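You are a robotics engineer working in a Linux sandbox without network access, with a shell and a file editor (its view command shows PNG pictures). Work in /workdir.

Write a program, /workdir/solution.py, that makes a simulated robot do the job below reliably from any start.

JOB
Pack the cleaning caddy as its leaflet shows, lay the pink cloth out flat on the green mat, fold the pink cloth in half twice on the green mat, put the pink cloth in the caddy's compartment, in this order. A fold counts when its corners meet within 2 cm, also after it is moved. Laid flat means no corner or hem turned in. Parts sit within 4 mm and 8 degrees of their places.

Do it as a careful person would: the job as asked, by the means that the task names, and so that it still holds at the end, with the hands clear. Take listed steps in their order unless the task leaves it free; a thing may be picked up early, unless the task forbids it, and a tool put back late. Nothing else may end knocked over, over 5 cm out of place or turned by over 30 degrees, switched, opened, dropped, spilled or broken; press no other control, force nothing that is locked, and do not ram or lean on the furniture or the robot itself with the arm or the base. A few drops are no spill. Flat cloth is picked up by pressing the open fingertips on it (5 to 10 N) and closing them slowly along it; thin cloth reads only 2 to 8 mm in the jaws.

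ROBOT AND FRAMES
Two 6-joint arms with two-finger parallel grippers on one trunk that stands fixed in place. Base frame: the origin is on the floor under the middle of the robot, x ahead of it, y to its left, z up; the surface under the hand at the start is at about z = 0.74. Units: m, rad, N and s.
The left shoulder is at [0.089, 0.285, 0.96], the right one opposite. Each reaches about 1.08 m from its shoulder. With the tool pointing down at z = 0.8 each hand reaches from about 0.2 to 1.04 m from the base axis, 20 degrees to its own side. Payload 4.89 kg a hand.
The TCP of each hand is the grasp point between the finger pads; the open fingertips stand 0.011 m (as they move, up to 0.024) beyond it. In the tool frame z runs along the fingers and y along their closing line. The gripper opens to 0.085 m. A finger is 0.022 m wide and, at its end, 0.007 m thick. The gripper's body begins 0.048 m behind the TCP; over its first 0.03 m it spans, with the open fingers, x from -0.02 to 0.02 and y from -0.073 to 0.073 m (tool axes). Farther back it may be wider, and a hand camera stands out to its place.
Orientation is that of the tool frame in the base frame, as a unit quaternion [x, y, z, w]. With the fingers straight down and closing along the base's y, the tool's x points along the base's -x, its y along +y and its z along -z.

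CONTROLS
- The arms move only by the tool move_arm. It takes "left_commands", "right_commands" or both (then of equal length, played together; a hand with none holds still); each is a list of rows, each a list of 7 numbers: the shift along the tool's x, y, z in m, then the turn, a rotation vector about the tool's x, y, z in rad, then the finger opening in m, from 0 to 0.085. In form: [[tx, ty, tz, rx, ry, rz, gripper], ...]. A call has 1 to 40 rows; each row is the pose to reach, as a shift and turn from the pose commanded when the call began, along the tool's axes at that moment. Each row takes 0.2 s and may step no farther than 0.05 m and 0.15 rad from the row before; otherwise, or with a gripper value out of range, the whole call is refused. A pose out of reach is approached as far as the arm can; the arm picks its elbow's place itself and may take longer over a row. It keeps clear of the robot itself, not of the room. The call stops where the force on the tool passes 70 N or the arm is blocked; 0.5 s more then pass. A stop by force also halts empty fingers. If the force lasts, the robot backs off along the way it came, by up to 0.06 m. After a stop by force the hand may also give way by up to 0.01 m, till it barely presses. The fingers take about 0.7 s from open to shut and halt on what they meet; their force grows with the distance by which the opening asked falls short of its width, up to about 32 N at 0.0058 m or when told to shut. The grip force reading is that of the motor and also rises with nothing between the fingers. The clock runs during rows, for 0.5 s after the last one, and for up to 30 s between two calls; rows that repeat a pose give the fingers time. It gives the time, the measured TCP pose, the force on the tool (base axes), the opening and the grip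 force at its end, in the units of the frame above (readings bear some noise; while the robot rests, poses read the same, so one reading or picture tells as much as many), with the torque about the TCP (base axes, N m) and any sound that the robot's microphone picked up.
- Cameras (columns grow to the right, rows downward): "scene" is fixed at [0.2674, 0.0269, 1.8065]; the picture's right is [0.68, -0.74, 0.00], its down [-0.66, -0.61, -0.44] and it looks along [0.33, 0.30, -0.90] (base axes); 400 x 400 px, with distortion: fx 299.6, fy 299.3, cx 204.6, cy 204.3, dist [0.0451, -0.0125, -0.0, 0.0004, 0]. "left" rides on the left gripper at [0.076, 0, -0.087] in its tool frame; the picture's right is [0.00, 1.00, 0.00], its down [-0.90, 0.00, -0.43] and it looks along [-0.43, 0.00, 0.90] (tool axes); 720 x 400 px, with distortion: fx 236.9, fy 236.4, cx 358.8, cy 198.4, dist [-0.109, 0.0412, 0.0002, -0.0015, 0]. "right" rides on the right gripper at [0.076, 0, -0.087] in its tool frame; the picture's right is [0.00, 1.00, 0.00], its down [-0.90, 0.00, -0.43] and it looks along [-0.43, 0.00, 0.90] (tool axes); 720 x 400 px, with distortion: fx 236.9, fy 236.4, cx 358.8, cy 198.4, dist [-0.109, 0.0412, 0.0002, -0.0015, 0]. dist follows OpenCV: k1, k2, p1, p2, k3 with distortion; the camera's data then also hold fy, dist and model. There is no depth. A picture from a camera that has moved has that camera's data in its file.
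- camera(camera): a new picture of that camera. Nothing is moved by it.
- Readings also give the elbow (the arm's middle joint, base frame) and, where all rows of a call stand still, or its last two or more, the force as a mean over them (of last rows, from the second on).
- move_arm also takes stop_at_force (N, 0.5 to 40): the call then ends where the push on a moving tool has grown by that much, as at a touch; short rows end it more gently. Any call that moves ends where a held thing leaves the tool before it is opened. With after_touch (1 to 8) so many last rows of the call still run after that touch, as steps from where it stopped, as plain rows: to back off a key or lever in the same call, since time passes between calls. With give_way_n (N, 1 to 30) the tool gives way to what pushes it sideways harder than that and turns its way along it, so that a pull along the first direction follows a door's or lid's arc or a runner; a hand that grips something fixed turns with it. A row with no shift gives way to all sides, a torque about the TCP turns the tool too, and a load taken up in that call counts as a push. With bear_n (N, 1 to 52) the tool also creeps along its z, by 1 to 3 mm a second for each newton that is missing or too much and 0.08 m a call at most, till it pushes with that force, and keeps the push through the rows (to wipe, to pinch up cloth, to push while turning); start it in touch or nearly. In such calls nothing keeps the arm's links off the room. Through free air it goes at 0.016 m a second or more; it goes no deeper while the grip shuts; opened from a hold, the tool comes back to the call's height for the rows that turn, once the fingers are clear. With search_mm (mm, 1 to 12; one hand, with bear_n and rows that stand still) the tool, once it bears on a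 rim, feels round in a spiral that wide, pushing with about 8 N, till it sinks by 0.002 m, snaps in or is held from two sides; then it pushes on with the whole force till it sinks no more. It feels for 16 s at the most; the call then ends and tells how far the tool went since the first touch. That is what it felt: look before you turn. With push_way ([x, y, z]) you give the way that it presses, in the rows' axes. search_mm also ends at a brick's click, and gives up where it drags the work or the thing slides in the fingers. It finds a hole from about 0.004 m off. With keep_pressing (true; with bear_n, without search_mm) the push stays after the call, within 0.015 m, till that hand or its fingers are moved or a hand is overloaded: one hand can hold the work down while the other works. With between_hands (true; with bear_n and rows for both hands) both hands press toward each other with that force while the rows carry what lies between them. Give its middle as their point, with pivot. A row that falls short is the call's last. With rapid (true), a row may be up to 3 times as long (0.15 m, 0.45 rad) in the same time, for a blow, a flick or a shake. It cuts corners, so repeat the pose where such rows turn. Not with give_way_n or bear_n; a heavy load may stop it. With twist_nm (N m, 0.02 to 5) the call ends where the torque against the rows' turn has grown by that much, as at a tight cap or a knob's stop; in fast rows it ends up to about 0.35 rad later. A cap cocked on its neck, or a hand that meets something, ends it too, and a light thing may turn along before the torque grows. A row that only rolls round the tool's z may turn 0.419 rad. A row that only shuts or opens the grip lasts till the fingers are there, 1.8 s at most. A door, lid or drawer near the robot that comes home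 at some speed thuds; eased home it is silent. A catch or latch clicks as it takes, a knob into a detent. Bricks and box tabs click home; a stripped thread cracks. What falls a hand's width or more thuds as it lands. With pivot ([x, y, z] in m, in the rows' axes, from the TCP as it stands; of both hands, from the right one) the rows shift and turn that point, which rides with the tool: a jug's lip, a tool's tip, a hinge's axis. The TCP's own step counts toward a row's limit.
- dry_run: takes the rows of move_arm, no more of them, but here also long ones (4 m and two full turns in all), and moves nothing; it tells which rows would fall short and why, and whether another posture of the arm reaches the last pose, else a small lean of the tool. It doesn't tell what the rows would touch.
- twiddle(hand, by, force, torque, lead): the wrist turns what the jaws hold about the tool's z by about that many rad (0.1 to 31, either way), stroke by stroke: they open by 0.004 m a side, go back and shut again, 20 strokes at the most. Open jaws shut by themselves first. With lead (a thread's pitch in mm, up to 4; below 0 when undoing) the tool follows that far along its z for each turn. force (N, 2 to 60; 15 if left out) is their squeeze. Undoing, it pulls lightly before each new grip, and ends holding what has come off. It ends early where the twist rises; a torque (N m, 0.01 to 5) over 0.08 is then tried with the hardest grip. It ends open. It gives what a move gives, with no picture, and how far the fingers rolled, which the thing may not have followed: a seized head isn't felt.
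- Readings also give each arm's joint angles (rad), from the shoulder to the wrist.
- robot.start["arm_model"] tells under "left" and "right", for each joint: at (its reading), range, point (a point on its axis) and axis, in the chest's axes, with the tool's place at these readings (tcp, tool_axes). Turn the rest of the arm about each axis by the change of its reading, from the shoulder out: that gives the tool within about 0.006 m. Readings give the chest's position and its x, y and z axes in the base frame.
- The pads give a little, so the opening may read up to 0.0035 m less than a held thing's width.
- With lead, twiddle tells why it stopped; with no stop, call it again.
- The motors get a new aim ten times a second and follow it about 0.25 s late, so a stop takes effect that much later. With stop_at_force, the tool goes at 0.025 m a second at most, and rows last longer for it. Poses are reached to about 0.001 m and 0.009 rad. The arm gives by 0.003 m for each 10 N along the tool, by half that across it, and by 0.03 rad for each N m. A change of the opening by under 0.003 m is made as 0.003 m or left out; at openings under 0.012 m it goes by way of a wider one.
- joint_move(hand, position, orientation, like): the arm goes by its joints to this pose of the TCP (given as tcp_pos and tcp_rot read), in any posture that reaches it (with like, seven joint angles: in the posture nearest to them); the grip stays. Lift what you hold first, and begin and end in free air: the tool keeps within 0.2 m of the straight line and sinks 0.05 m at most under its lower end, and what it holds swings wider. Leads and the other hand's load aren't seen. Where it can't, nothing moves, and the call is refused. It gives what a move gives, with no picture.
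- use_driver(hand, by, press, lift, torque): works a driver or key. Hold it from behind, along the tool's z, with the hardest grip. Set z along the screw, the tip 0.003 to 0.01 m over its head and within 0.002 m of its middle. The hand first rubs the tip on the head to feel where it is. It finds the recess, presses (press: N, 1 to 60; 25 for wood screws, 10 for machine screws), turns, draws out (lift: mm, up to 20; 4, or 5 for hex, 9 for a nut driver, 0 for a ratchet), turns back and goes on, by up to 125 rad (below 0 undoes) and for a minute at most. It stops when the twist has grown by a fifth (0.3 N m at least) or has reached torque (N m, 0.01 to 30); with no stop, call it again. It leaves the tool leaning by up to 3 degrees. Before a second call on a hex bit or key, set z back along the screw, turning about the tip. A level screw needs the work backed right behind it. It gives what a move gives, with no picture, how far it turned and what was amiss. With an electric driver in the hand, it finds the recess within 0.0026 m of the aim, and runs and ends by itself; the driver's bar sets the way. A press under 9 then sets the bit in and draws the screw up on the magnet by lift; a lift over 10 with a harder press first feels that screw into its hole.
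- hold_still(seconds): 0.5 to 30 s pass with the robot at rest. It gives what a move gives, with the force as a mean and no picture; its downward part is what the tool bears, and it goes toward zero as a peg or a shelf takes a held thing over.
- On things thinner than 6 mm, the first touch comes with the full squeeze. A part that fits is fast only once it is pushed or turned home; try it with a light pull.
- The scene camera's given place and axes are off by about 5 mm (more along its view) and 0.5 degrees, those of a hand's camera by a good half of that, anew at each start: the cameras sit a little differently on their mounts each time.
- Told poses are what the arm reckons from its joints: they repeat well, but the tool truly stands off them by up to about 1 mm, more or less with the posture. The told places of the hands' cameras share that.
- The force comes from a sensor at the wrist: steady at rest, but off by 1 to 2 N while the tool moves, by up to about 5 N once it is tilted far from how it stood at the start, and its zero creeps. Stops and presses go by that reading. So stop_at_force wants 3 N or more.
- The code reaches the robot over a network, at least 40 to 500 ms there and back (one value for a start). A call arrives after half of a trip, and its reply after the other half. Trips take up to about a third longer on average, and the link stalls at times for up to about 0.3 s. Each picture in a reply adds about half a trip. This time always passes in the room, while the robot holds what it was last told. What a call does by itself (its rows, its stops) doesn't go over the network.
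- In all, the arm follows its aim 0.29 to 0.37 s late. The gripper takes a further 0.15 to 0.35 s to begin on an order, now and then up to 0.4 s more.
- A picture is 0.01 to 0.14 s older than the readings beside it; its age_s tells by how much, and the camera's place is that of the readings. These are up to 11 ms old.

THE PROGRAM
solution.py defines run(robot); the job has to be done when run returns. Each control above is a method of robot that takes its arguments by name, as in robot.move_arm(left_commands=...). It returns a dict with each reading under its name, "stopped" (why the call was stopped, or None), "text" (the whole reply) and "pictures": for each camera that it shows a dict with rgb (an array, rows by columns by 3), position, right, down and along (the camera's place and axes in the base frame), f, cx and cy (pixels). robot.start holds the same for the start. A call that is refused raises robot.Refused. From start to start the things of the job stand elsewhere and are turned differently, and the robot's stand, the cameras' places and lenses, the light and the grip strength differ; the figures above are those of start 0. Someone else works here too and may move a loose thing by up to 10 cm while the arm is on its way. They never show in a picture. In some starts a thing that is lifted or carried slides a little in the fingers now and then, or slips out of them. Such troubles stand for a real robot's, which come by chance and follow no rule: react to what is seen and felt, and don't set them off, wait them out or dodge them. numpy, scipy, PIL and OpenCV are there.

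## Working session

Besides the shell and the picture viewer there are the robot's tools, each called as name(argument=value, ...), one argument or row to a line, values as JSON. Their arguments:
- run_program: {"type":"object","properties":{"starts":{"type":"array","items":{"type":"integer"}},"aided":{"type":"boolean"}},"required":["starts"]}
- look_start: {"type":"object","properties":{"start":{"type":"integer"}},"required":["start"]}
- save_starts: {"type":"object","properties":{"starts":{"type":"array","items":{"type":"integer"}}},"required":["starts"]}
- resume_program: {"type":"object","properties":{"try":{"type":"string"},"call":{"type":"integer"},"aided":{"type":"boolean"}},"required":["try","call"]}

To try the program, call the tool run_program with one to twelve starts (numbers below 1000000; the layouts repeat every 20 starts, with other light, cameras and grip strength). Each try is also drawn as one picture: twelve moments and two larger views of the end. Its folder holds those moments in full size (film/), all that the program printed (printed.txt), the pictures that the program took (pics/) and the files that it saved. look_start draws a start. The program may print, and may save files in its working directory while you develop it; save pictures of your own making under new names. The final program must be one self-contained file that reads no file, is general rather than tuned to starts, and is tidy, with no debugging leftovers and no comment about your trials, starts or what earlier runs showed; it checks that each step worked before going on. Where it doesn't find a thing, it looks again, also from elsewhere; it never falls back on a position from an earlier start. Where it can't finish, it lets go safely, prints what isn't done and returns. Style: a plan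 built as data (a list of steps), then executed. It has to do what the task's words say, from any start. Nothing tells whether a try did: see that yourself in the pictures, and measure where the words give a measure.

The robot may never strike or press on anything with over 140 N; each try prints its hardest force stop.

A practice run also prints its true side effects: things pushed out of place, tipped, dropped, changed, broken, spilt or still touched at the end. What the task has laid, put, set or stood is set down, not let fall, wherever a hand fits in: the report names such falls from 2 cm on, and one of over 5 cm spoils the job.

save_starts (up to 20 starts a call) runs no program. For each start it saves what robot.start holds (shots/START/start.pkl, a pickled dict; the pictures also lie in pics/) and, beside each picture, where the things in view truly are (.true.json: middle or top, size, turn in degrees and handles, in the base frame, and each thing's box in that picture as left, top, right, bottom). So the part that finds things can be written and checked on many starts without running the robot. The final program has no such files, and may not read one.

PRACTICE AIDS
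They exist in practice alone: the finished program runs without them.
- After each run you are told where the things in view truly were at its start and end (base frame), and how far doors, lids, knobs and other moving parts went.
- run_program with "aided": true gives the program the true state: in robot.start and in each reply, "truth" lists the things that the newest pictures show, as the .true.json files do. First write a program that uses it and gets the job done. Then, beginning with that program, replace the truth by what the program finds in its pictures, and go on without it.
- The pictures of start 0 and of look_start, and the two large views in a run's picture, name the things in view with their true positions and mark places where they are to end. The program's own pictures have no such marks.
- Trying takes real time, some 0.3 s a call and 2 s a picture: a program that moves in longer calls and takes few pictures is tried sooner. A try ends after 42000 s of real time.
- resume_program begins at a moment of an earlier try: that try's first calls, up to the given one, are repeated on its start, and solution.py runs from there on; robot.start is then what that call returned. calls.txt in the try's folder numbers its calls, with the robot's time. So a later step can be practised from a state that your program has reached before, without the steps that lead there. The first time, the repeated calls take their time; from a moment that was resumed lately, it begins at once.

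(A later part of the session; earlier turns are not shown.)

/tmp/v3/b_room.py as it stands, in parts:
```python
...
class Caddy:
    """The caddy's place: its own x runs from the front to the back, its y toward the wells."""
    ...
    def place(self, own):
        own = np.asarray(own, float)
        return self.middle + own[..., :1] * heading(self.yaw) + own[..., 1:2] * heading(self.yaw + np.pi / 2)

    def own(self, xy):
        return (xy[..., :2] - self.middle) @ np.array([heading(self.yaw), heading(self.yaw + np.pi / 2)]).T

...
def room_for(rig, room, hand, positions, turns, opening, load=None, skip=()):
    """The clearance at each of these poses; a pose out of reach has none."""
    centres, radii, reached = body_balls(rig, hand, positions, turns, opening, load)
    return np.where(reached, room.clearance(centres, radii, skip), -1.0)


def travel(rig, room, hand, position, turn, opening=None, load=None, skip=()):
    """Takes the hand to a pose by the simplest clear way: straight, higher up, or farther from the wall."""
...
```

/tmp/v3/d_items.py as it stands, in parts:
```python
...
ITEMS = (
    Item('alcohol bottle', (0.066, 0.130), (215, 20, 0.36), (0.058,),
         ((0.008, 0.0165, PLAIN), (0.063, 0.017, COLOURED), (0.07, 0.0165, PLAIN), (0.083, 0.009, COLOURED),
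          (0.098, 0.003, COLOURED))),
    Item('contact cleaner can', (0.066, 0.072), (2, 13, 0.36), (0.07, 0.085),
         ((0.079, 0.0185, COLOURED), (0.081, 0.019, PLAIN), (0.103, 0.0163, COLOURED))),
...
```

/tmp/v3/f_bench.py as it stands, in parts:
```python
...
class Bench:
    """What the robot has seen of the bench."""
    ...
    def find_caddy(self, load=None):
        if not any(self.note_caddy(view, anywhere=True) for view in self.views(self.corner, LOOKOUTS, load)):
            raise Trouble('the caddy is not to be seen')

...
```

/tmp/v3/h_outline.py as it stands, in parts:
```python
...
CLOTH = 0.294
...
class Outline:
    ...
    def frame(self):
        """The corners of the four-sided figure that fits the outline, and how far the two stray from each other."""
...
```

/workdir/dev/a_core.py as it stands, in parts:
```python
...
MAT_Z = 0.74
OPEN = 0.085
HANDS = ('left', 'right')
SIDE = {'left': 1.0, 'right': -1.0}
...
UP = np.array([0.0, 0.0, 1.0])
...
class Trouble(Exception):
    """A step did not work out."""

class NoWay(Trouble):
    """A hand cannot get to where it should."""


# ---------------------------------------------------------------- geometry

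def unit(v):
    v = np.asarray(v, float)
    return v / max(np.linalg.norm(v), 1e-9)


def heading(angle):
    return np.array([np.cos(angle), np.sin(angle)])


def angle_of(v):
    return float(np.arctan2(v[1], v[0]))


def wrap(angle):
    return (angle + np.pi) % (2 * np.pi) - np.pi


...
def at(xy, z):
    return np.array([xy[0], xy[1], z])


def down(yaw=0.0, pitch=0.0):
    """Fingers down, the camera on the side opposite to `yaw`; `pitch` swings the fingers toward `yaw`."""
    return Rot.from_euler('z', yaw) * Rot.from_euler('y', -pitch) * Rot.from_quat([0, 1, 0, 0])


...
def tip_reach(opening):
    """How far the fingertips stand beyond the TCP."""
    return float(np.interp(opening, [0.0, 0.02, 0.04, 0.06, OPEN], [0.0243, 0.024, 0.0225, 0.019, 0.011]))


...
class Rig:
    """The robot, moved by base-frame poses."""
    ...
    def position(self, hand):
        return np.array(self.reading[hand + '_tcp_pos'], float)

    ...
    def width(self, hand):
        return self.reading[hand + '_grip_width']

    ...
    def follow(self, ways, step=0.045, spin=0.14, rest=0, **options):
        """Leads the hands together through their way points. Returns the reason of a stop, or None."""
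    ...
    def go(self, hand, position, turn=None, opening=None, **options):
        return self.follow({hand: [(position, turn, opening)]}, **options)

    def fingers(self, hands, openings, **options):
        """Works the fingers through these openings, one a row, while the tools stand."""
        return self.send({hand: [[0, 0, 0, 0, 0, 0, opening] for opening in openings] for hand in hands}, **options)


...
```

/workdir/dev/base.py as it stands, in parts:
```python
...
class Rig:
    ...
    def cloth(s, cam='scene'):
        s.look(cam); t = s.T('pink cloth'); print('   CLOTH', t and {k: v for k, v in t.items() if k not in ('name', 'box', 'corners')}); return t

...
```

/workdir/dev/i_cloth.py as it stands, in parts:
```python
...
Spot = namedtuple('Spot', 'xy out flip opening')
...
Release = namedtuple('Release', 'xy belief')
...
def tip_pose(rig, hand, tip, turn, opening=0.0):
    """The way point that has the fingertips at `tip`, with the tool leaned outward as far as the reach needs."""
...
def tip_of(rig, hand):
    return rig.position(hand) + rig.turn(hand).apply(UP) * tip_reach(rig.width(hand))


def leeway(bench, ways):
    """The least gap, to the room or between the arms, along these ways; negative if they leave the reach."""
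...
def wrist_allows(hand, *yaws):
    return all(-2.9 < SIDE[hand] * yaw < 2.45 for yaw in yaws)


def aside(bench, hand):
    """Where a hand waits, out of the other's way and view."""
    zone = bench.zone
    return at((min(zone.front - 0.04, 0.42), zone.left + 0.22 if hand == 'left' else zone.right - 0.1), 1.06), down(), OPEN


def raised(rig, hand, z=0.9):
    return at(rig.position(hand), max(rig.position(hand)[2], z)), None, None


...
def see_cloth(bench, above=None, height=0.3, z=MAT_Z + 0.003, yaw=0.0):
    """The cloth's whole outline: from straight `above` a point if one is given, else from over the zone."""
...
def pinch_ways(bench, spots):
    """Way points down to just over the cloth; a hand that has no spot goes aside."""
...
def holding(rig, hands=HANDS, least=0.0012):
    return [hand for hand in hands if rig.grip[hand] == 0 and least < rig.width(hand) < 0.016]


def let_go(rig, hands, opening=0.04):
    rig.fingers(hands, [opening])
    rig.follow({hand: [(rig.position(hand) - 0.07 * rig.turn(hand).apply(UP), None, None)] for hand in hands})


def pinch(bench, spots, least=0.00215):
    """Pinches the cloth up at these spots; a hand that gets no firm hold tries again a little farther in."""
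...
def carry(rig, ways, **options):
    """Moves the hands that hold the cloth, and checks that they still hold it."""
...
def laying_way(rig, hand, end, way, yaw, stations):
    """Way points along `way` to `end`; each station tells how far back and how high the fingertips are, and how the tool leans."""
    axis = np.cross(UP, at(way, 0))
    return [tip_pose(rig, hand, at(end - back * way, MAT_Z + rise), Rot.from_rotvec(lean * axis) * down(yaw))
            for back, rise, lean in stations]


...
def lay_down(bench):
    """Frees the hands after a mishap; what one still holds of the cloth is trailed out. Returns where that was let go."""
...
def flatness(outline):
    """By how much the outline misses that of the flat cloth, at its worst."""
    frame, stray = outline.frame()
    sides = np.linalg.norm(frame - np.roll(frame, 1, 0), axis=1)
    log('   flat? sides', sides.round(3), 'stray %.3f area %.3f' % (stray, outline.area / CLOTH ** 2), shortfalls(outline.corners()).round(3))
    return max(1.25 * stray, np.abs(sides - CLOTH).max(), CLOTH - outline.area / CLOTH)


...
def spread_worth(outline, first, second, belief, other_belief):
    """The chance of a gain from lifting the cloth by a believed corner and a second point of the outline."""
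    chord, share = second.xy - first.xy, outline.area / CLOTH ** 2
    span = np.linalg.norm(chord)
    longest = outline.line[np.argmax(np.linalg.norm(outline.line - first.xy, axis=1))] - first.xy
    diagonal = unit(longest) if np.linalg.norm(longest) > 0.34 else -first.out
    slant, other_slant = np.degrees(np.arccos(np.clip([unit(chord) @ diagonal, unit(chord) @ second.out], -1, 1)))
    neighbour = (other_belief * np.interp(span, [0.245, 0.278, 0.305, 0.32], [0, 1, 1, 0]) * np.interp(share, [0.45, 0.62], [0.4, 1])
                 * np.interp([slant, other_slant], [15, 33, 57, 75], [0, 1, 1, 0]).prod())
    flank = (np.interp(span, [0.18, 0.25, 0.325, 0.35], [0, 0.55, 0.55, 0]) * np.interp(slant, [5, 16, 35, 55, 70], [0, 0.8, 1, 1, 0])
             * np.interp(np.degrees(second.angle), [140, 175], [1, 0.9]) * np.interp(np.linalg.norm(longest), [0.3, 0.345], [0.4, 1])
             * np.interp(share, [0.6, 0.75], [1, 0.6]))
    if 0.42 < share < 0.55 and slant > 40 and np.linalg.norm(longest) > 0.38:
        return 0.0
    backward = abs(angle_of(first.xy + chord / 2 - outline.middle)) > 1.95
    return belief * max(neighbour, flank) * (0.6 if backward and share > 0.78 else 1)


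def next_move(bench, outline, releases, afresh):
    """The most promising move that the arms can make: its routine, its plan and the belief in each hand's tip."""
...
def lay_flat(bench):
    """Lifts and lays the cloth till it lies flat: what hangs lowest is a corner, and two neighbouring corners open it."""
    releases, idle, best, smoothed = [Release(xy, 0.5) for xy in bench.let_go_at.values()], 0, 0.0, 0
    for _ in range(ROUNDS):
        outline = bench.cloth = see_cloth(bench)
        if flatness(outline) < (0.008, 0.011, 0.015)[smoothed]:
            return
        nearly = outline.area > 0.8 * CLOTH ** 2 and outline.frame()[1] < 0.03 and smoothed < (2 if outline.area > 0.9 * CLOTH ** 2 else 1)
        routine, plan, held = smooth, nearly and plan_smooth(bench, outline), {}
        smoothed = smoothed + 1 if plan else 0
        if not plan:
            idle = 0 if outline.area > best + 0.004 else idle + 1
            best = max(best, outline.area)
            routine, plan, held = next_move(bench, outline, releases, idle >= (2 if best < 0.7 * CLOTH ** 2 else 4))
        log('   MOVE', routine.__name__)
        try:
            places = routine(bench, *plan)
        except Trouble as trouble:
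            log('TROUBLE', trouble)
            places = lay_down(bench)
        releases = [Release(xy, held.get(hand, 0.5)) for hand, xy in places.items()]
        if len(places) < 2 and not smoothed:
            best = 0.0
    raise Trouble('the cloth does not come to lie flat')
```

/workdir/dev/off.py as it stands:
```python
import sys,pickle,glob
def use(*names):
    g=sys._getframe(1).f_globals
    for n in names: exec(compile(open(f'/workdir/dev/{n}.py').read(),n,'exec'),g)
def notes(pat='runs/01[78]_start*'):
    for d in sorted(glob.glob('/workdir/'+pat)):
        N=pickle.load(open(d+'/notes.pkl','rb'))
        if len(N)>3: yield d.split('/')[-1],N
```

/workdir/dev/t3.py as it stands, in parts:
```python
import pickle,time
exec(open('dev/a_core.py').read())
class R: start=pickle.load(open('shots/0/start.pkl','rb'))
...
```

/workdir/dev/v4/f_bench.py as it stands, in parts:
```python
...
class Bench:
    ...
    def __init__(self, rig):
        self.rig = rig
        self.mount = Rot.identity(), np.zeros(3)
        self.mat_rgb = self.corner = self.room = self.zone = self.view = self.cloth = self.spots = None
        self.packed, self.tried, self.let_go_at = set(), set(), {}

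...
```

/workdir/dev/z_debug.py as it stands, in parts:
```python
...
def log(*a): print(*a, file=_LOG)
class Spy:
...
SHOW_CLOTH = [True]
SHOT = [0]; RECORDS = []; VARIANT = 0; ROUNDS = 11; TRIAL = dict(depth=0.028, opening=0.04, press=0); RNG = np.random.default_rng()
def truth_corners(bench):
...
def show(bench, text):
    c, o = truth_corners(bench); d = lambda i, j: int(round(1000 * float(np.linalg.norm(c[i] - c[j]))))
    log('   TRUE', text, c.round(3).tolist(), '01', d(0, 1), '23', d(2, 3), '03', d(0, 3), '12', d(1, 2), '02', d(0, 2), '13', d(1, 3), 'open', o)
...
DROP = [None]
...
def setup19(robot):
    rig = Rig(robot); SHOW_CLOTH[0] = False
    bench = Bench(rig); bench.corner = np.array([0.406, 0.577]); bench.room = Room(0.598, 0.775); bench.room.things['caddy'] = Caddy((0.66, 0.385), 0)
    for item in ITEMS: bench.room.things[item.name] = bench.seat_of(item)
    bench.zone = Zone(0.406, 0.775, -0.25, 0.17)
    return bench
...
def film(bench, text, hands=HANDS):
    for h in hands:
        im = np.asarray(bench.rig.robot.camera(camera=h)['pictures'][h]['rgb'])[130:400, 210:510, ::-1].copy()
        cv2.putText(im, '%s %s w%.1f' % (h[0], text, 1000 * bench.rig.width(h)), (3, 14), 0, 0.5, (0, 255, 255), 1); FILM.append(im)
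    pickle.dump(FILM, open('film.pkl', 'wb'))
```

View /workdir/my/a.png

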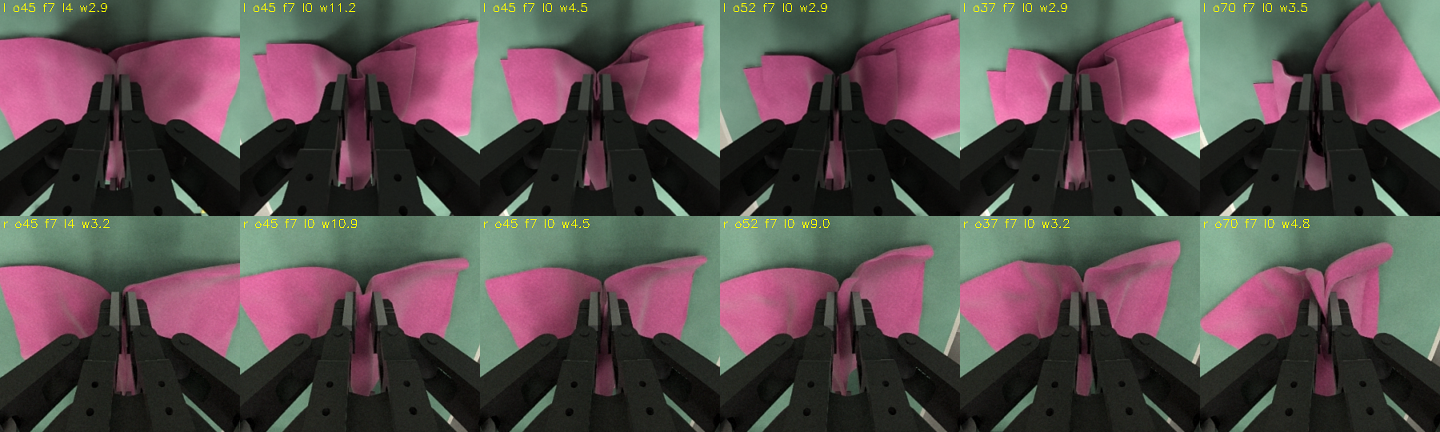

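```bash
cd /workdir; python3 - <<'E'
def sub(f,a,b):
    s=open(f).read(); assert s.count(a)==1,(f,a,s.count(a)); open(f,'w').write(s.replace(a,b))
sub('dev/a_core.py','''class NoWay(Trouble):
    """A hand cannot get to where it should."""
''','''class NoWay(Trouble):
    """A hand cannot get to where it should."""


class Rumpled(Trouble):
    """The cloth is not in the shape that the steps so far should have given it."""
''')
sub('dev/f_bench.py',"self.packed, self.tried, self.let_go_at = set(), set(), {}","self.packed, self.tried, self.let_go_at, self.folds = set(), set(), {}, 0")
sub('dev/i_cloth.py',"""    releases, idle, best, smoothed = [Release(xy, 0.5) for xy in bench.let_go_at.values()], 0, 0.0, 0
""","""    releases, smoothed = [Release(xy, 0.5) for xy in bench.let_go_at.values()], 0
    idle, best = (4, CLOTH ** 2) if bench.folds and not releases else (0, 0.0)
    bench.folds, bench.let_go_at = 0, {}
""")
E
cat > dev/j_fold.py <<'E'


# ---------------------------------------------------------------- folding and stowing

def draping(lean):
    """Stations that lay a hanging fold down. The fingers lean before it lands, lest its layers shift on each other."""
    last = np.clip(lean, 0.5, 0.8)
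    return (0.2, 0.17, lean), (0.18, 0.132, lean), (0.12, 0.095, lean), (0.04, 0.012 + 0.01 * last, last), (0, 0.009 + 0.01 * last, last)


def framed(outline, toward):
    """The fitted corners, so ordered that the last two lie toward this direction, and how far the outline strays."""
    corners, stray = outline.frame()
    first = np.argmin((corners + np.roll(corners, -1, 0)) @ toward)
    return np.roll(corners, -first, 0), stray


def see_folded(bench, near, floor=MAT_Z):
    """Looks at the cloth from close by and checks that it has the shape that its folds so far should give it."""
    outline = bench.cloth = see_cloth(bench, near, 0.28, floor + 0.004 * bench.folds, -np.pi / 2 if bench.folds == 1 else 0.0)
    corners, stray = framed(outline, heading(0))
    sides = np.linalg.norm(corners - np.roll(corners, -1, 0), axis=1)
    log('   folded? sides', sides.round(4), 'stray %.4f' % stray)
    if stray > 0.02 or np.abs(sides - CLOTH / np.array([2, bench.folds] * 2)).max() > 0.025:
        raise Rumpled('the fold is not neat')


def plan_drape(bench, inset, opening, ways, lean):
    """How both hands can pinch the cloth's middle line, lift it and lay it down along one of these ways; or None."""
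    rig, centre, plans = bench.rig, np.maximum(bench.zone.middle, [0.575, -np.inf]), []
    corners, _ = framed(bench.cloth, heading(0))
    left, right = (corners[0] + corners[3]) / 2, (corners[1] + corners[2]) / 2
    across, middle, half = unit(left - right), (left + right) / 2, np.linalg.norm(left - right) / 2 - inset
    for way, flips in itertools.product(ways, itertools.product((0, np.pi), repeat=2)):
        spots = {hand: Spot(middle + half * SIDE[hand] * across, SIDE[hand] * across, flip, opening) for hand, flip in zip(HANDS, flips)}
        for swing in wrap(angle_of(way) - angle_of(across) + np.array([-0.5, 0.5]) * np.pi):
            if abs(swing) > 2.0 or not all(wrist_allows(hand, spot.yaw, spot.yaw + swing) for hand, spot in spots.items()):
                continue
            lift, lay = {}, {}
            for hand, spot in spots.items():
                lift[hand] = [tip_pose(rig, hand, at(middle + share * (centre - 0.09 * way - middle)
                                                     + half * SIDE[hand] * heading(angle_of(across) + share * swing), MAT_Z + 0.17),
                                       down(spot.yaw + share * swing)) for share in np.linspace(0, 1, 2 + int(abs(swing) / 0.28))]
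                end = centre + 0.095 * way + half * SIDE[hand] * heading(angle_of(across) + swing)
                lay[hand] = laying_way(rig, hand, end, way, spot.yaw + swing, draping(lean))
            gap = leeway(bench, {hand: approach + lift[hand] + lay[hand] for hand, approach in pinch_ways(bench, spots).items()})
            if gap > -0.015:
                plans.append((min(gap, 0.01) - 0.001 * sum(abs(spot.yaw) for spot in spots.values()), spots, lift, lay, way))
    log('   drapes', lean, [round(float(plan[0]), 3) for plan in plans])
    return max(plans, key=lambda plan: plan[0])[1:] if plans else None


def drape(bench, inset, opening, ways, leans):
    """Lifts the cloth by its middle line, so that its halves hang together, and lays them down."""
    rig = bench.rig
    plan = next(filter(None, (plan_drape(bench, inset, opening, ways, lean) for lean in leans)), None)
    if not plan:
        raise Rumpled('the middle of the cloth is out of reach')
    spots, lift, lay, way = plan
    bench.folds += 1
    pinch(bench, spots)
    show(bench, 'pinched')
    carry(rig, {hand: lift[hand][:1] for hand in HANDS}, step=0.03)
    show(bench, 'lifted'); film(bench, 'lifted')
    carry(rig, {hand: lift[hand][1:] + lay[hand][:1] for hand in HANDS}, step=0.03, rest=4)
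    show(bench, 'hang')
    carry(rig, {hand: lay[hand][1:] for hand in HANDS}, step=0.025, rest=1)
    show(bench, 'laid')
    middle = np.mean([tip_of(rig, hand)[:2] for hand in HANDS], axis=0) - 0.065 * way
    let_go(rig, HANDS, 0.025)
    see_folded(bench, middle)


def fold_once(bench):
    drape(bench, 0.018, 0.04, heading(np.array([-0.5, 0.5]) * np.pi).T, (0.6 * (VARIANT & 1), 0))


def fold_again(bench):
    drape(bench, 0.015, 0.055 if VARIANT & 2 else 0.045, [heading(np.pi)], (1.15, 0.9, 0.6))


def bite(bench):
    """Grips the folded cloth at its last fold, with the left hand aslant, and lifts it."""
    rig, lean = bench.rig, 0.7
    corners, _ = framed(bench.cloth, heading(np.pi))
    edge, yaw = (corners[2] + corners[3]) / 2 + [0.002, 0], angle_of(corners[2] - corners[3])
    out = heading(yaw + np.pi / 2)
    turn = Rot.from_rotvec(lean * np.cross(UP, at(out, 0))) * down(yaw)

    def jaws(back, opening, rise=0.0):
        lower_tip = at(edge + back * out, MAT_Z + 0.002 + 0.007 * np.sin(lean) + rise)
        return lower_tip - turn.apply([0, opening / 2, tip_reach(opening)]), turn, opening

    travel(rig, bench.room, 'left', *jaws(0.02, 0.05, 0.06))
    rig.follow({'left': [jaws(0.015, 0.05), jaws(0.002, 0.05)]})
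    rig.follow({'left': [jaws(0.002 - 0.02 * t, 0.05 - 0.034 * t) for t in np.linspace(0, 1, 9)[1:]]})
    rig.fingers(['left'], [0.01, 0, 0])
    show(bench, 'bitten'); film(bench, 'bitten', ['left'])
    if not holding(rig, ['left']):
        let_go(rig, ['left'])
        raise Trouble('the fingers have missed the cloth')
    bench.spots = {'left': Spot(edge, out, 0, 0.05)}
    carry(rig, {'left': [tip_pose(rig, 'left', at(edge - back * out, MAT_Z + rise), turn) for back, rise in ((0.045, 0.1), (0.07, 0.185))]},
          step=0.02)
    show(bench, 'up'); film(bench, 'up', ['left'])


def stow(bench):
    """Lays the folded cloth into the compartment, from the back to the front."""
    rig = bench.rig
    bench.find_caddy()
    see_folded(bench, bench.cloth.middle)
    caddy = bench.caddy
    way, middle = -heading(caddy.yaw), caddy.place(Caddy.COMPARTMENT)
    for lean in (1.2, 1.0, 0.8, 0.6):
        lay = laying_way(rig, 'left', middle + 0.066 * way, way, caddy.yaw + np.pi / 2,
                         ((0.115, 0.19, lean), (0.115, 0.135, lean), (0.068, 0.103, lean), (0.03, 0.065, (lean + 0.6) / 2), (0, 0.03, 0.6)))
        if room_for(rig, bench.room, 'left', np.array([p for p, _, _ in lay]), Rot.concatenate([r for _, r, _ in lay]), 0.022).min() > -0.008:
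            break
    log('   stow lean', lean)
    bite(bench)
    carry(rig, {'left': lay[:1]}, step=0.03, rest=4)
    show(bench, 'over')
    carry(rig, {'left': lay[1:]}, step=0.02, rest=1)
    show(bench, 'laid')
    let_go(rig, ['left'], 0.022)
    see_folded(bench, middle, Caddy.FLOOR_Z)
    log('   in caddy', np.abs(caddy.own(bench.cloth.line) - Caddy.COMPARTMENT).max(0), bench.cloth.middle - middle)
    if np.abs(caddy.own(bench.cloth.line) - Caddy.COMPARTMENT).max() > Caddy.COMPARTMENT_HALF + 0.003:
        raise Rumpled('the cloth is not inside the compartment')
E
cat > dev/k_plan.py <<'E'


# ---------------------------------------------------------------- the job

# `again` names the step to go back to after a failure; `tries` is how often the step may fail.
Step = namedtuple('Step', 'name routine arguments again tries')
LAY_FLAT = 'lay the cloth out flat'
PLAN = [
    Step('find the mat, the caddy and the items', survey, (), None, 3),
    *[Step('pack the ' + item.name, pack, (item,), None, 4) for item in ITEMS],
    Step('find room for the cloth', find_zone, (), None, 2),
    Step(LAY_FLAT, lay_flat, (), None, 2),
    Step('fold the cloth in half', fold_once, (), LAY_FLAT, 4),
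    Step('fold the cloth in half again', fold_again, (), LAY_FLAT, 4),
    Step('put the cloth in the compartment', stow, (), LAY_FLAT, 4),
]


def free_hands(bench):
    """After a failure: sets down what the hands still hold and takes them clear."""
    rig = bench.rig
    if bench.zone:
        bench.let_go_at = lay_down(bench)
    elif bench.room:
        if rig.grip['left'] < rig.width('left') - 0.002:
            rig.go('left', at(rig.position('left'), MAT_Z + 0.03), step=0.005, stop_at_force=5)
        rig.fingers(['left'], [min(rig.width('left') + 0.012, OPEN)])
        rig.follow({'left': [raised(rig, 'left', 0.95)]})


def execute(bench, plan):
    """Works through the plan. Returns the steps that are not done."""
    names, failures, index = [step.name for step in plan], dict.fromkeys(plan, 0), 0
    while index < len(plan):
        step = plan[index]
        log('==', step.name)
        try:
            step.routine(bench, *step.arguments)
            index += 1
        except (Trouble, bench.rig.robot.Refused) as trouble:
            print('Could not %s: %s.' % (step.name, trouble))
            log('TROUBLE', trouble)
            free_hands(bench)
            failures[step] += 1
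            if failures[step] == step.tries or out_of_time(bench):
                break
            index = names.index(step.again or step.name)
    return plan[index:]


def run(robot):
    robot = dev_setup(robot)
    bench = Bench(Rig(robot))
    left = execute(bench, PLAN)
    if bench.zone:
        bench.rig.follow({hand: [raised(bench.rig, hand), aside(bench, hand)] for hand in HANDS})
    print('Not done: %s.' % '; '.join(step.name for step in left) if left else 'Done.')
E
cat >> dev/z_debug.py <<'E'
T0 = time.time(); LIMIT = 900
def out_of_time(bench): return bench.rig.robot.clock > LIMIT
def dev_setup(robot):
    global VARIANT
    robot = Spy(robot); SHOW_CLOTH[0] = False
    VARIANT = int(RNG.integers(4)); DROP[0] = ITEMS[RNG.integers(6)].name if RNG.random() < 0.6 else None
    log('VARIANT', VARIANT, 'DROP', DROP[0]); return robot
E
cat > dev/r7.py <<'E'
def run(robot):
    global ROUNDS
    robot = Spy(robot); bench = setup19(robot); rig = bench.rig; ROUNDS = 3; bench.folds = 1
    try: lay_flat(bench)
    except Trouble as e: log('TROUBLE', e)
    see_cloth(bench)
E
dev/mk.sh h_outline.py i_cloth.py j_fold.py z_debug.py r7.py
```

```text
(no output)
```

resume_program(
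  try="024_start19",
  call=61,
  aided=true,
)

```text
start 19: the program ran to its end; ended at 269 s after 30 calls; force stops 0; side effects: none; picture: runs/030_start19/film.png
truly, at the start (base frame, m): alcohol bottle middle [0.504, 0.42, 0.789], turned -70.0 degrees; contact cleaner can middle [0.488, 0.181, 0.792], turned -43.0 degrees; swab tube middle [0.46, 0.535, 0.785], turned 162.0 degrees; flux pen middle [0.483, 0.339, 0.799], turned -90.0 degrees; grease pot middle [0.463, 0.277, 0.765], turned -107.0 degrees; solder tube middle [0.44, 0.449, 0.783], turned -91.0 degrees; pink cloth middle [0.655, -0.044, 0.758], its own corners [[0.617, -0.074, 0.741], [0.6, 0.005, 0.75], [0.568, -0.04, 0.752], [0.794, -0.105, 0.753]], 25% lying open; green mat top [0.748, -0.062, 0.74], turned 90.0 degrees; caddy's compartment top [0.66, 0.323, 0.745], turned 90.0 degrees; direction contact pad middle [0.473, -0.3, 0.75], turned -90.0 degrees; cleaning caddy middle [0.66, 0.385, 0.755], turned -90.0 degrees; menu key middle [0.723, -0.265, 0.747], turned -90.0 degrees; direction key middle [0.663, -0.315, 0.747], turned -90.0 degrees; front shell middle [0.563, -0.365, 0.752], turned -90.0 degrees; menu key middle [0.723, -0.315, 0.747], turned -90.0 degrees; button contact pad middle [0.473, -0.375, 0.75], turned -90.0 degrees
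truly, at the end (base frame, m): alcohol bottle middle [0.504, 0.42, 0.789], turned -70.0 degrees; contact cleaner can middle [0.433, 0.241, 0.759], turned -133.0 degrees; swab tube middle [0.46, 0.535, 0.785], turned 162.0 degrees; flux pen middle [0.483, 0.339, 0.799], turned -90.0 degrees; grease pot middle [0.463, 0.285, 0.765], turned -111.0 degrees; solder tube middle [0.44, 0.449, 0.783], turned -91.0 degrees; pink cloth middle [0.564, 0.035, 0.752], its own corners [[0.429, 0.183, 0.741], [0.514, -0.047, 0.743], [0.685, -0.005, 0.744], [0.509, -0.02, 0.742]], 31% lying open; green mat top [0.748, -0.062, 0.74], turned 90.0 degrees; caddy's compartment top [0.66, 0.323, 0.745], turned 90.0 degrees; button contact pad middle [0.473, -0.375, 0.75], turned -90.0 degrees; direction contact pad middle [0.473, -0.3, 0.75], turned -90.0 degrees; menu contact pad middle [0.473, -0.445, 0.75], turned -90.0 degrees; front shell middle [0.563, -0.365, 0.752], turned -90.0 degrees; pad circuit board middle [0.473, -0.58, 0.753], turned -90.0 degrees; back shell middle [0.563, -0.57, 0.748], turned -90.0 degrees; direction key middle [0.663, -0.315, 0.747], turned -90.0 degrees
```

```bash
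cd /workdir; grep -E 'MOVE|STOP|TEXT|TROUBLE|PINCH|HANG|span|leeway|flat\?|CHOICE' runs/030_start19/log.txt | cut -c1-200; python3 dev/zoom.py 4 0.24 0.0014 030_start19:-4
```

```text
   flat? sides [0.148 0.297 0.149 0.303] stray 0.007 area 0.515 [0.232 0.233 0.232 0.233]
   CHOICE (4,) 0.23 *88/0.73/142mm 88/0.73/144mm 90/0.73/1mm 95/0.73/3mm
   MOVE pick_and_trail
   PINCH left try 0 open 0.040 w 0.0035 corner 3 113mm
   HANG l [296, 300, 114, 136] drop [295, 296, 101, 129]
   flat? sides [0.157 0.229 0.118 0.279] stray 0.027 area 0.365 [0.33  0.396 0.303 0.34 ]
   CHOICE (19,) 0.25 101/0.47/81mm 135/0.04/5mm 107/0.25/4mm 63/0.18/136mm 73/0.91/13mm *74/0.92/2mm
   MOVE pick_and_trail
   PINCH left try 0 open 0.040 w 0.0035 corner 0 24mm
   HANG l [21, 187, 267, 228] drop [2, 156, 250, 211]
   flat? sides [0.196 0.218 0.106 0.381] stray 0.041 area 0.381 [0.352 0.278 0.288 0.342]
   CHOICE (12, 24) 0.43 95/0.46/5mm 116/0.13/55mm 99/0.78/82mm *97/0.88/0mm *152/0.00/29mm 57/0.48/5mm
   MOVE spread
   PINCH left try 0 open 0.040 w 0.0102 corner 0 22mm
   PINCH right try 0 open 0.040 w 0.0026 corner 2 24mm
   span 0.369 way 1
TROUBLE the hands hold opposite corners
   HANG l [30, 248, 357, 238] drop [12, 245, 354, 237]
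TROUBLE the cloth does not come to lie flat
```

View /workdir/my/a.png

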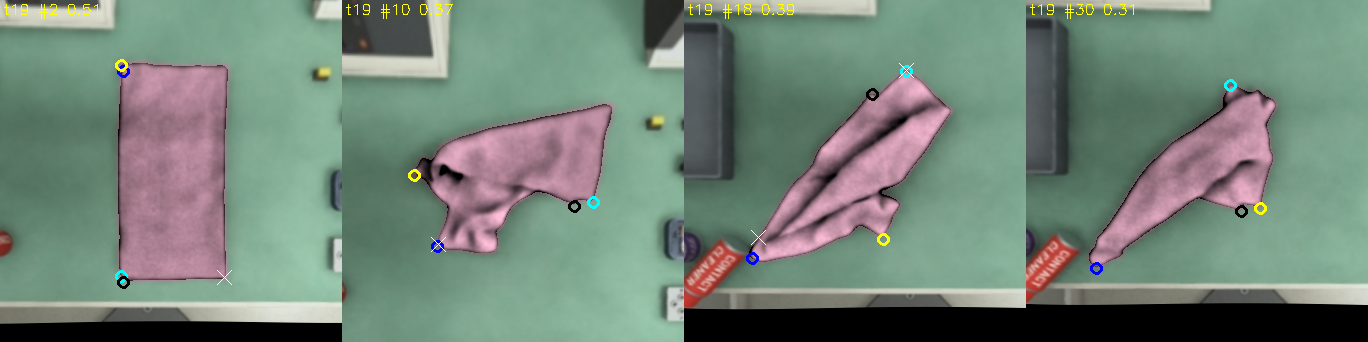

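```bash
cd /workdir; python3 - <<'E'
def sub(f,a,b):
    s=open(f).read(); assert s.count(a)==1,(f,a,s.count(a)); open(f,'w').write(s.replace(a,b))
sub('dev/i_cloth.py',"""             * np.interp(share, [0.6, 0.75], [1, 0.6]))""","""             * np.interp(share, [0.6, 0.75], [1, 0.6]) * np.interp(np.linalg.norm(longest - chord), [0.05, 0.09], [0, 1]))""")
E
cat > dev/r7.py <<'E'
def run(robot):
    global VARIANT
    robot = Spy(robot); bench = setup19(robot); rig = bench.rig; VARIANT = 0
    outline = see_cloth(bench); flatness(outline)
    routine, plan, held = next_move(bench, outline, [], False); log('MOVE', routine.__name__); routine(bench, *plan)
    for step in (lay_flat, fold_once):
        try: log('==', step.__name__); step(bench)
        except Trouble as e: log('TROUBLE', e); print('TROUBLE', step.__name__, e); break
E
dev/mk.sh h_outline.py i_cloth.py j_fold.py z_debug.py r7.py; sed -i 's/ROUNDS = 11;/ROUNDS = 3;/' solution.py
```

```text
(no output)
```

resume_program(
  try="009_start19",
  call=45,
  aided=true,
)

```text
start 19: the program ran to its end; ended at 210 s after 31 calls; force stops 0; side effects: none; picture: runs/031_start19/film.png
truly, at the start (base frame, m): alcohol bottle middle [0.504, 0.42, 0.789], turned -70.0 degrees; contact cleaner can middle [0.488, 0.181, 0.792], turned -43.0 degrees; swab tube middle [0.46, 0.535, 0.785], turned 162.0 degrees; flux pen middle [0.483, 0.339, 0.799], turned -90.0 degrees; grease pot middle [0.463, 0.277, 0.765], turned -107.0 degrees; solder tube middle [0.44, 0.449, 0.783], turned -91.0 degrees; pink cloth middle [0.655, -0.044, 0.758], its own corners [[0.617, -0.074, 0.741], [0.6, 0.005, 0.75], [0.568, -0.04, 0.752], [0.794, -0.105, 0.753]], 25% lying open; green mat top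 [0.748, -0.062, 0.74], turned 90.0 degrees; caddy's compartment top [0.66, 0.323, 0.745], turned 90.0 degrees; direction contact pad middle [0.473, -0.3, 0.75], turned -90.0 degrees; cleaning caddy middle [0.66, 0.385, 0.755], turned -90.0 degrees; menu key middle [0.723, -0.265, 0.747], turned -90.0 degrees; direction key middle [0.663, -0.315, 0.747], turned -90.0 degrees; front shell middle [0.563, -0.365, 0.752], turned -90.0 degrees; menu key middle [0.723, -0.315, 0.747], turned -90.0 degrees; button contact pad middle [0.473, -0.375, 0.75], turned -90.0 degrees
truly, at the end (base frame, m): alcohol bottle middle [0.504, 0.42, 0.789], turned -70.0 degrees; contact cleaner can middle [0.488, 0.181, 0.792], turned -43.0 degrees; swab tube middle [0.46, 0.535, 0.785], turned 162.0 degrees; flux pen middle [0.483, 0.339, 0.799], turned -90.0 degrees; grease pot middle [0.463, 0.277, 0.765], turned -107.0 degrees; solder tube middle [0.44, 0.449, 0.783], turned -91.0 degrees; pink cloth middle [0.584, -0.073, 0.742], its own corners [[0.435, -0.01, 0.747], [0.731, -0.004, 0.741], [0.729, -0.004, 0.748], [0.434, -0.007, 0.748]], 49% lying open; green mat top [0.748, -0.062, 0.74], turned 90.0 degrees; caddy's compartment top [0.66, 0.323, 0.745], turned 90.0 degrees; menu key middle [0.723, -0.265, 0.747], turned -90.0 degrees; direction key middle [0.663, -0.315, 0.747], turned -90.0 degrees; direction contact pad middle [0.473, -0.3, 0.75], turned -90.0 degrees; menu key middle [0.723, -0.315, 0.747], turned -90.0 degrees; front shell middle [0.563, -0.365, 0.752], turned -90.0 degrees; button contact pad middle [0.473, -0.375, 0.75], turned -90.0 degrees; menu contact pad middle [0.473, -0.445, 0.75], turned -90.0 degrees
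```

```bash
cd /workdir; grep -E 'MOVE|STOP|TEXT|TROUBLE|PINCH|HANG|span|leeway|\?|TRUE (pin|lif|hang|laid)' runs/031_start19/log.txt | cut -c1-230; tail -3 runs/031_start19/log.txt | cut -c1-230; python3 dev/zoom.py 4 0.2 0.0012 031_start19:-4
```

```text
   flat? sides [0.297 0.284 0.282 0.287] stray 0.007 area 0.955 [0.025 0.039 0.037 0.023]
MOVE spread
   PINCH left try 0 open 0.040 w 0.0019 corner 1 26mm
   PINCH right try 0 open 0.040 w 0.0038 corner 0 24mm
   PINCH left try 1 open 0.045 w 0.0045 corner 1 27mm
#10 t=151.7 l[0.5586, 0.087, 1.09] F[0.2, -0.8, -0.4] w0.0029 r[0.5566, -0.1667, 1.0917] F[0.3, 1.0, 0.1] w0.0029 stop_at_force=4 STOP stopped in row 9 (left hand): the force on the tool changed by as much as was asked; the comman
   span 0.254 way 1
   lay leeway 0.0194
   HANG l [263, 21, 251, 373] r [23, 254, 367, 268] drop [2, 16, 250, 266]
   TRUE laid [[0.751, -0.18, 0.742], [0.756, 0.081, 0.741], [0.493, 0.133, 0.741], [0.453, -0.16, 0.741]] 01 261 23 296 03 299 12 268 02 406 13 387 open 0.9
   flat? sides [0.298 0.292 0.283 0.285] stray 0.008 area 0.966 [0.012 0.022 0.033 0.015]
   MOVE smooth
   flat? sides [0.294 0.29  0.292 0.292] stray 0.006 area 0.989 [0.005 0.01  0.004 0.014]
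   PINCH left try 0 open 0.040 w 0.0032 corner 2 129mm
   PINCH right try 0 open 0.040 w 0.0032 corner 3 131mm
   TRUE pinched [[0.726, -0.195, 0.741], [0.772, 0.097, 0.747], [0.515, 0.129, 0.741], [0.467, -0.163, 0.741]] 01 296 23 296 03 261 12 259 02 387 13 401 open 0.89
   TRUE lifted [[0.588, -0.177, 0.776], [0.64, 0.112, 0.772], [0.632, 0.109, 0.774], [0.586, -0.178, 0.773]] 01 294 23 291 03 4 12 9 02 289 13 295 open 0.09
   TRUE hang [[0.438, 0.072, 0.778], [0.73, 0.061, 0.775], [0.727, 0.068, 0.777], [0.436, 0.075, 0.777]] 01 292 23 291 03 4 12 8 02 289 13 294 open 0.1
   TRUE laid [[0.434, -0.011, 0.746], [0.731, -0.004, 0.741], [0.729, -0.004, 0.747], [0.434, -0.008, 0.748]] 01 297 23 295 03 4 12 6 02 295 13 297 open 0.48
   folded? sides [0.1508 0.2933 0.1498 0.2993] stray 0.0051
#31 pic left
   TRUE seen 4 [[0.435, -0.01, 0.747], [0.731, -0.004, 0.741], [0.729, -0.004, 0.748], [0.434, -0.007, 0.748]] 01 296 23 295 03 3 12 7 02 294 13 297 open 0.49
   folded? sides [0.1508 0.2933 0.1498 0.2993] stray 0.0051
```

View /workdir/my/a.png

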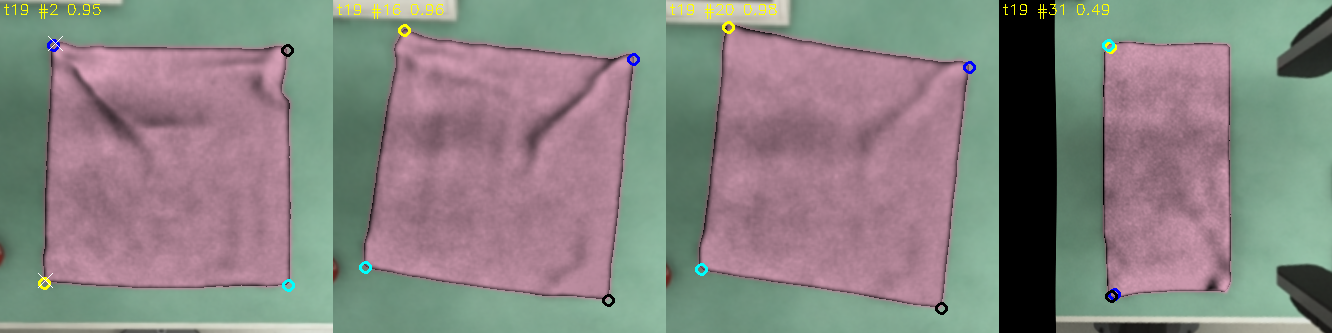

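```bash
cd /workdir; sed -i 's/LIMIT = 900/LIMIT = 560/' dev/z_debug.py; dev/mk.sh h_outline.py i_cloth.py j_fold.py k_plan.py z_debug.py; python3 - <<'E'
import ast,builtins
src=open('/workdir/solution.py').read(); t=ast.parse(src)
defined=set(dir(builtins))
for n in ast.walk(t):
    if isinstance(n,(ast.FunctionDef,ast.ClassDef)): defined.add(n.name)
    elif isinstance(n,ast.Name) and isinstance(n.ctx,ast.Store): defined.add(n.id)
    elif isinstance(n,ast.arg): defined.add(n.arg)
    elif isinstance(n,ast.alias): defined.add((n.asname or n.name).split('.')[0])
    elif isinstance(n,ast.ExceptHandler) and n.name: defined.add(n.name)
print({n.id for n in ast.walk(t) if isinstance(n,ast.Name) and n.id not in defined})
import os; os.chdir('/tmp'); g={}; exec(src,g); print(dict.fromkeys(g['PLAN'],0).__len__())
E
```

```text
set()
12
```

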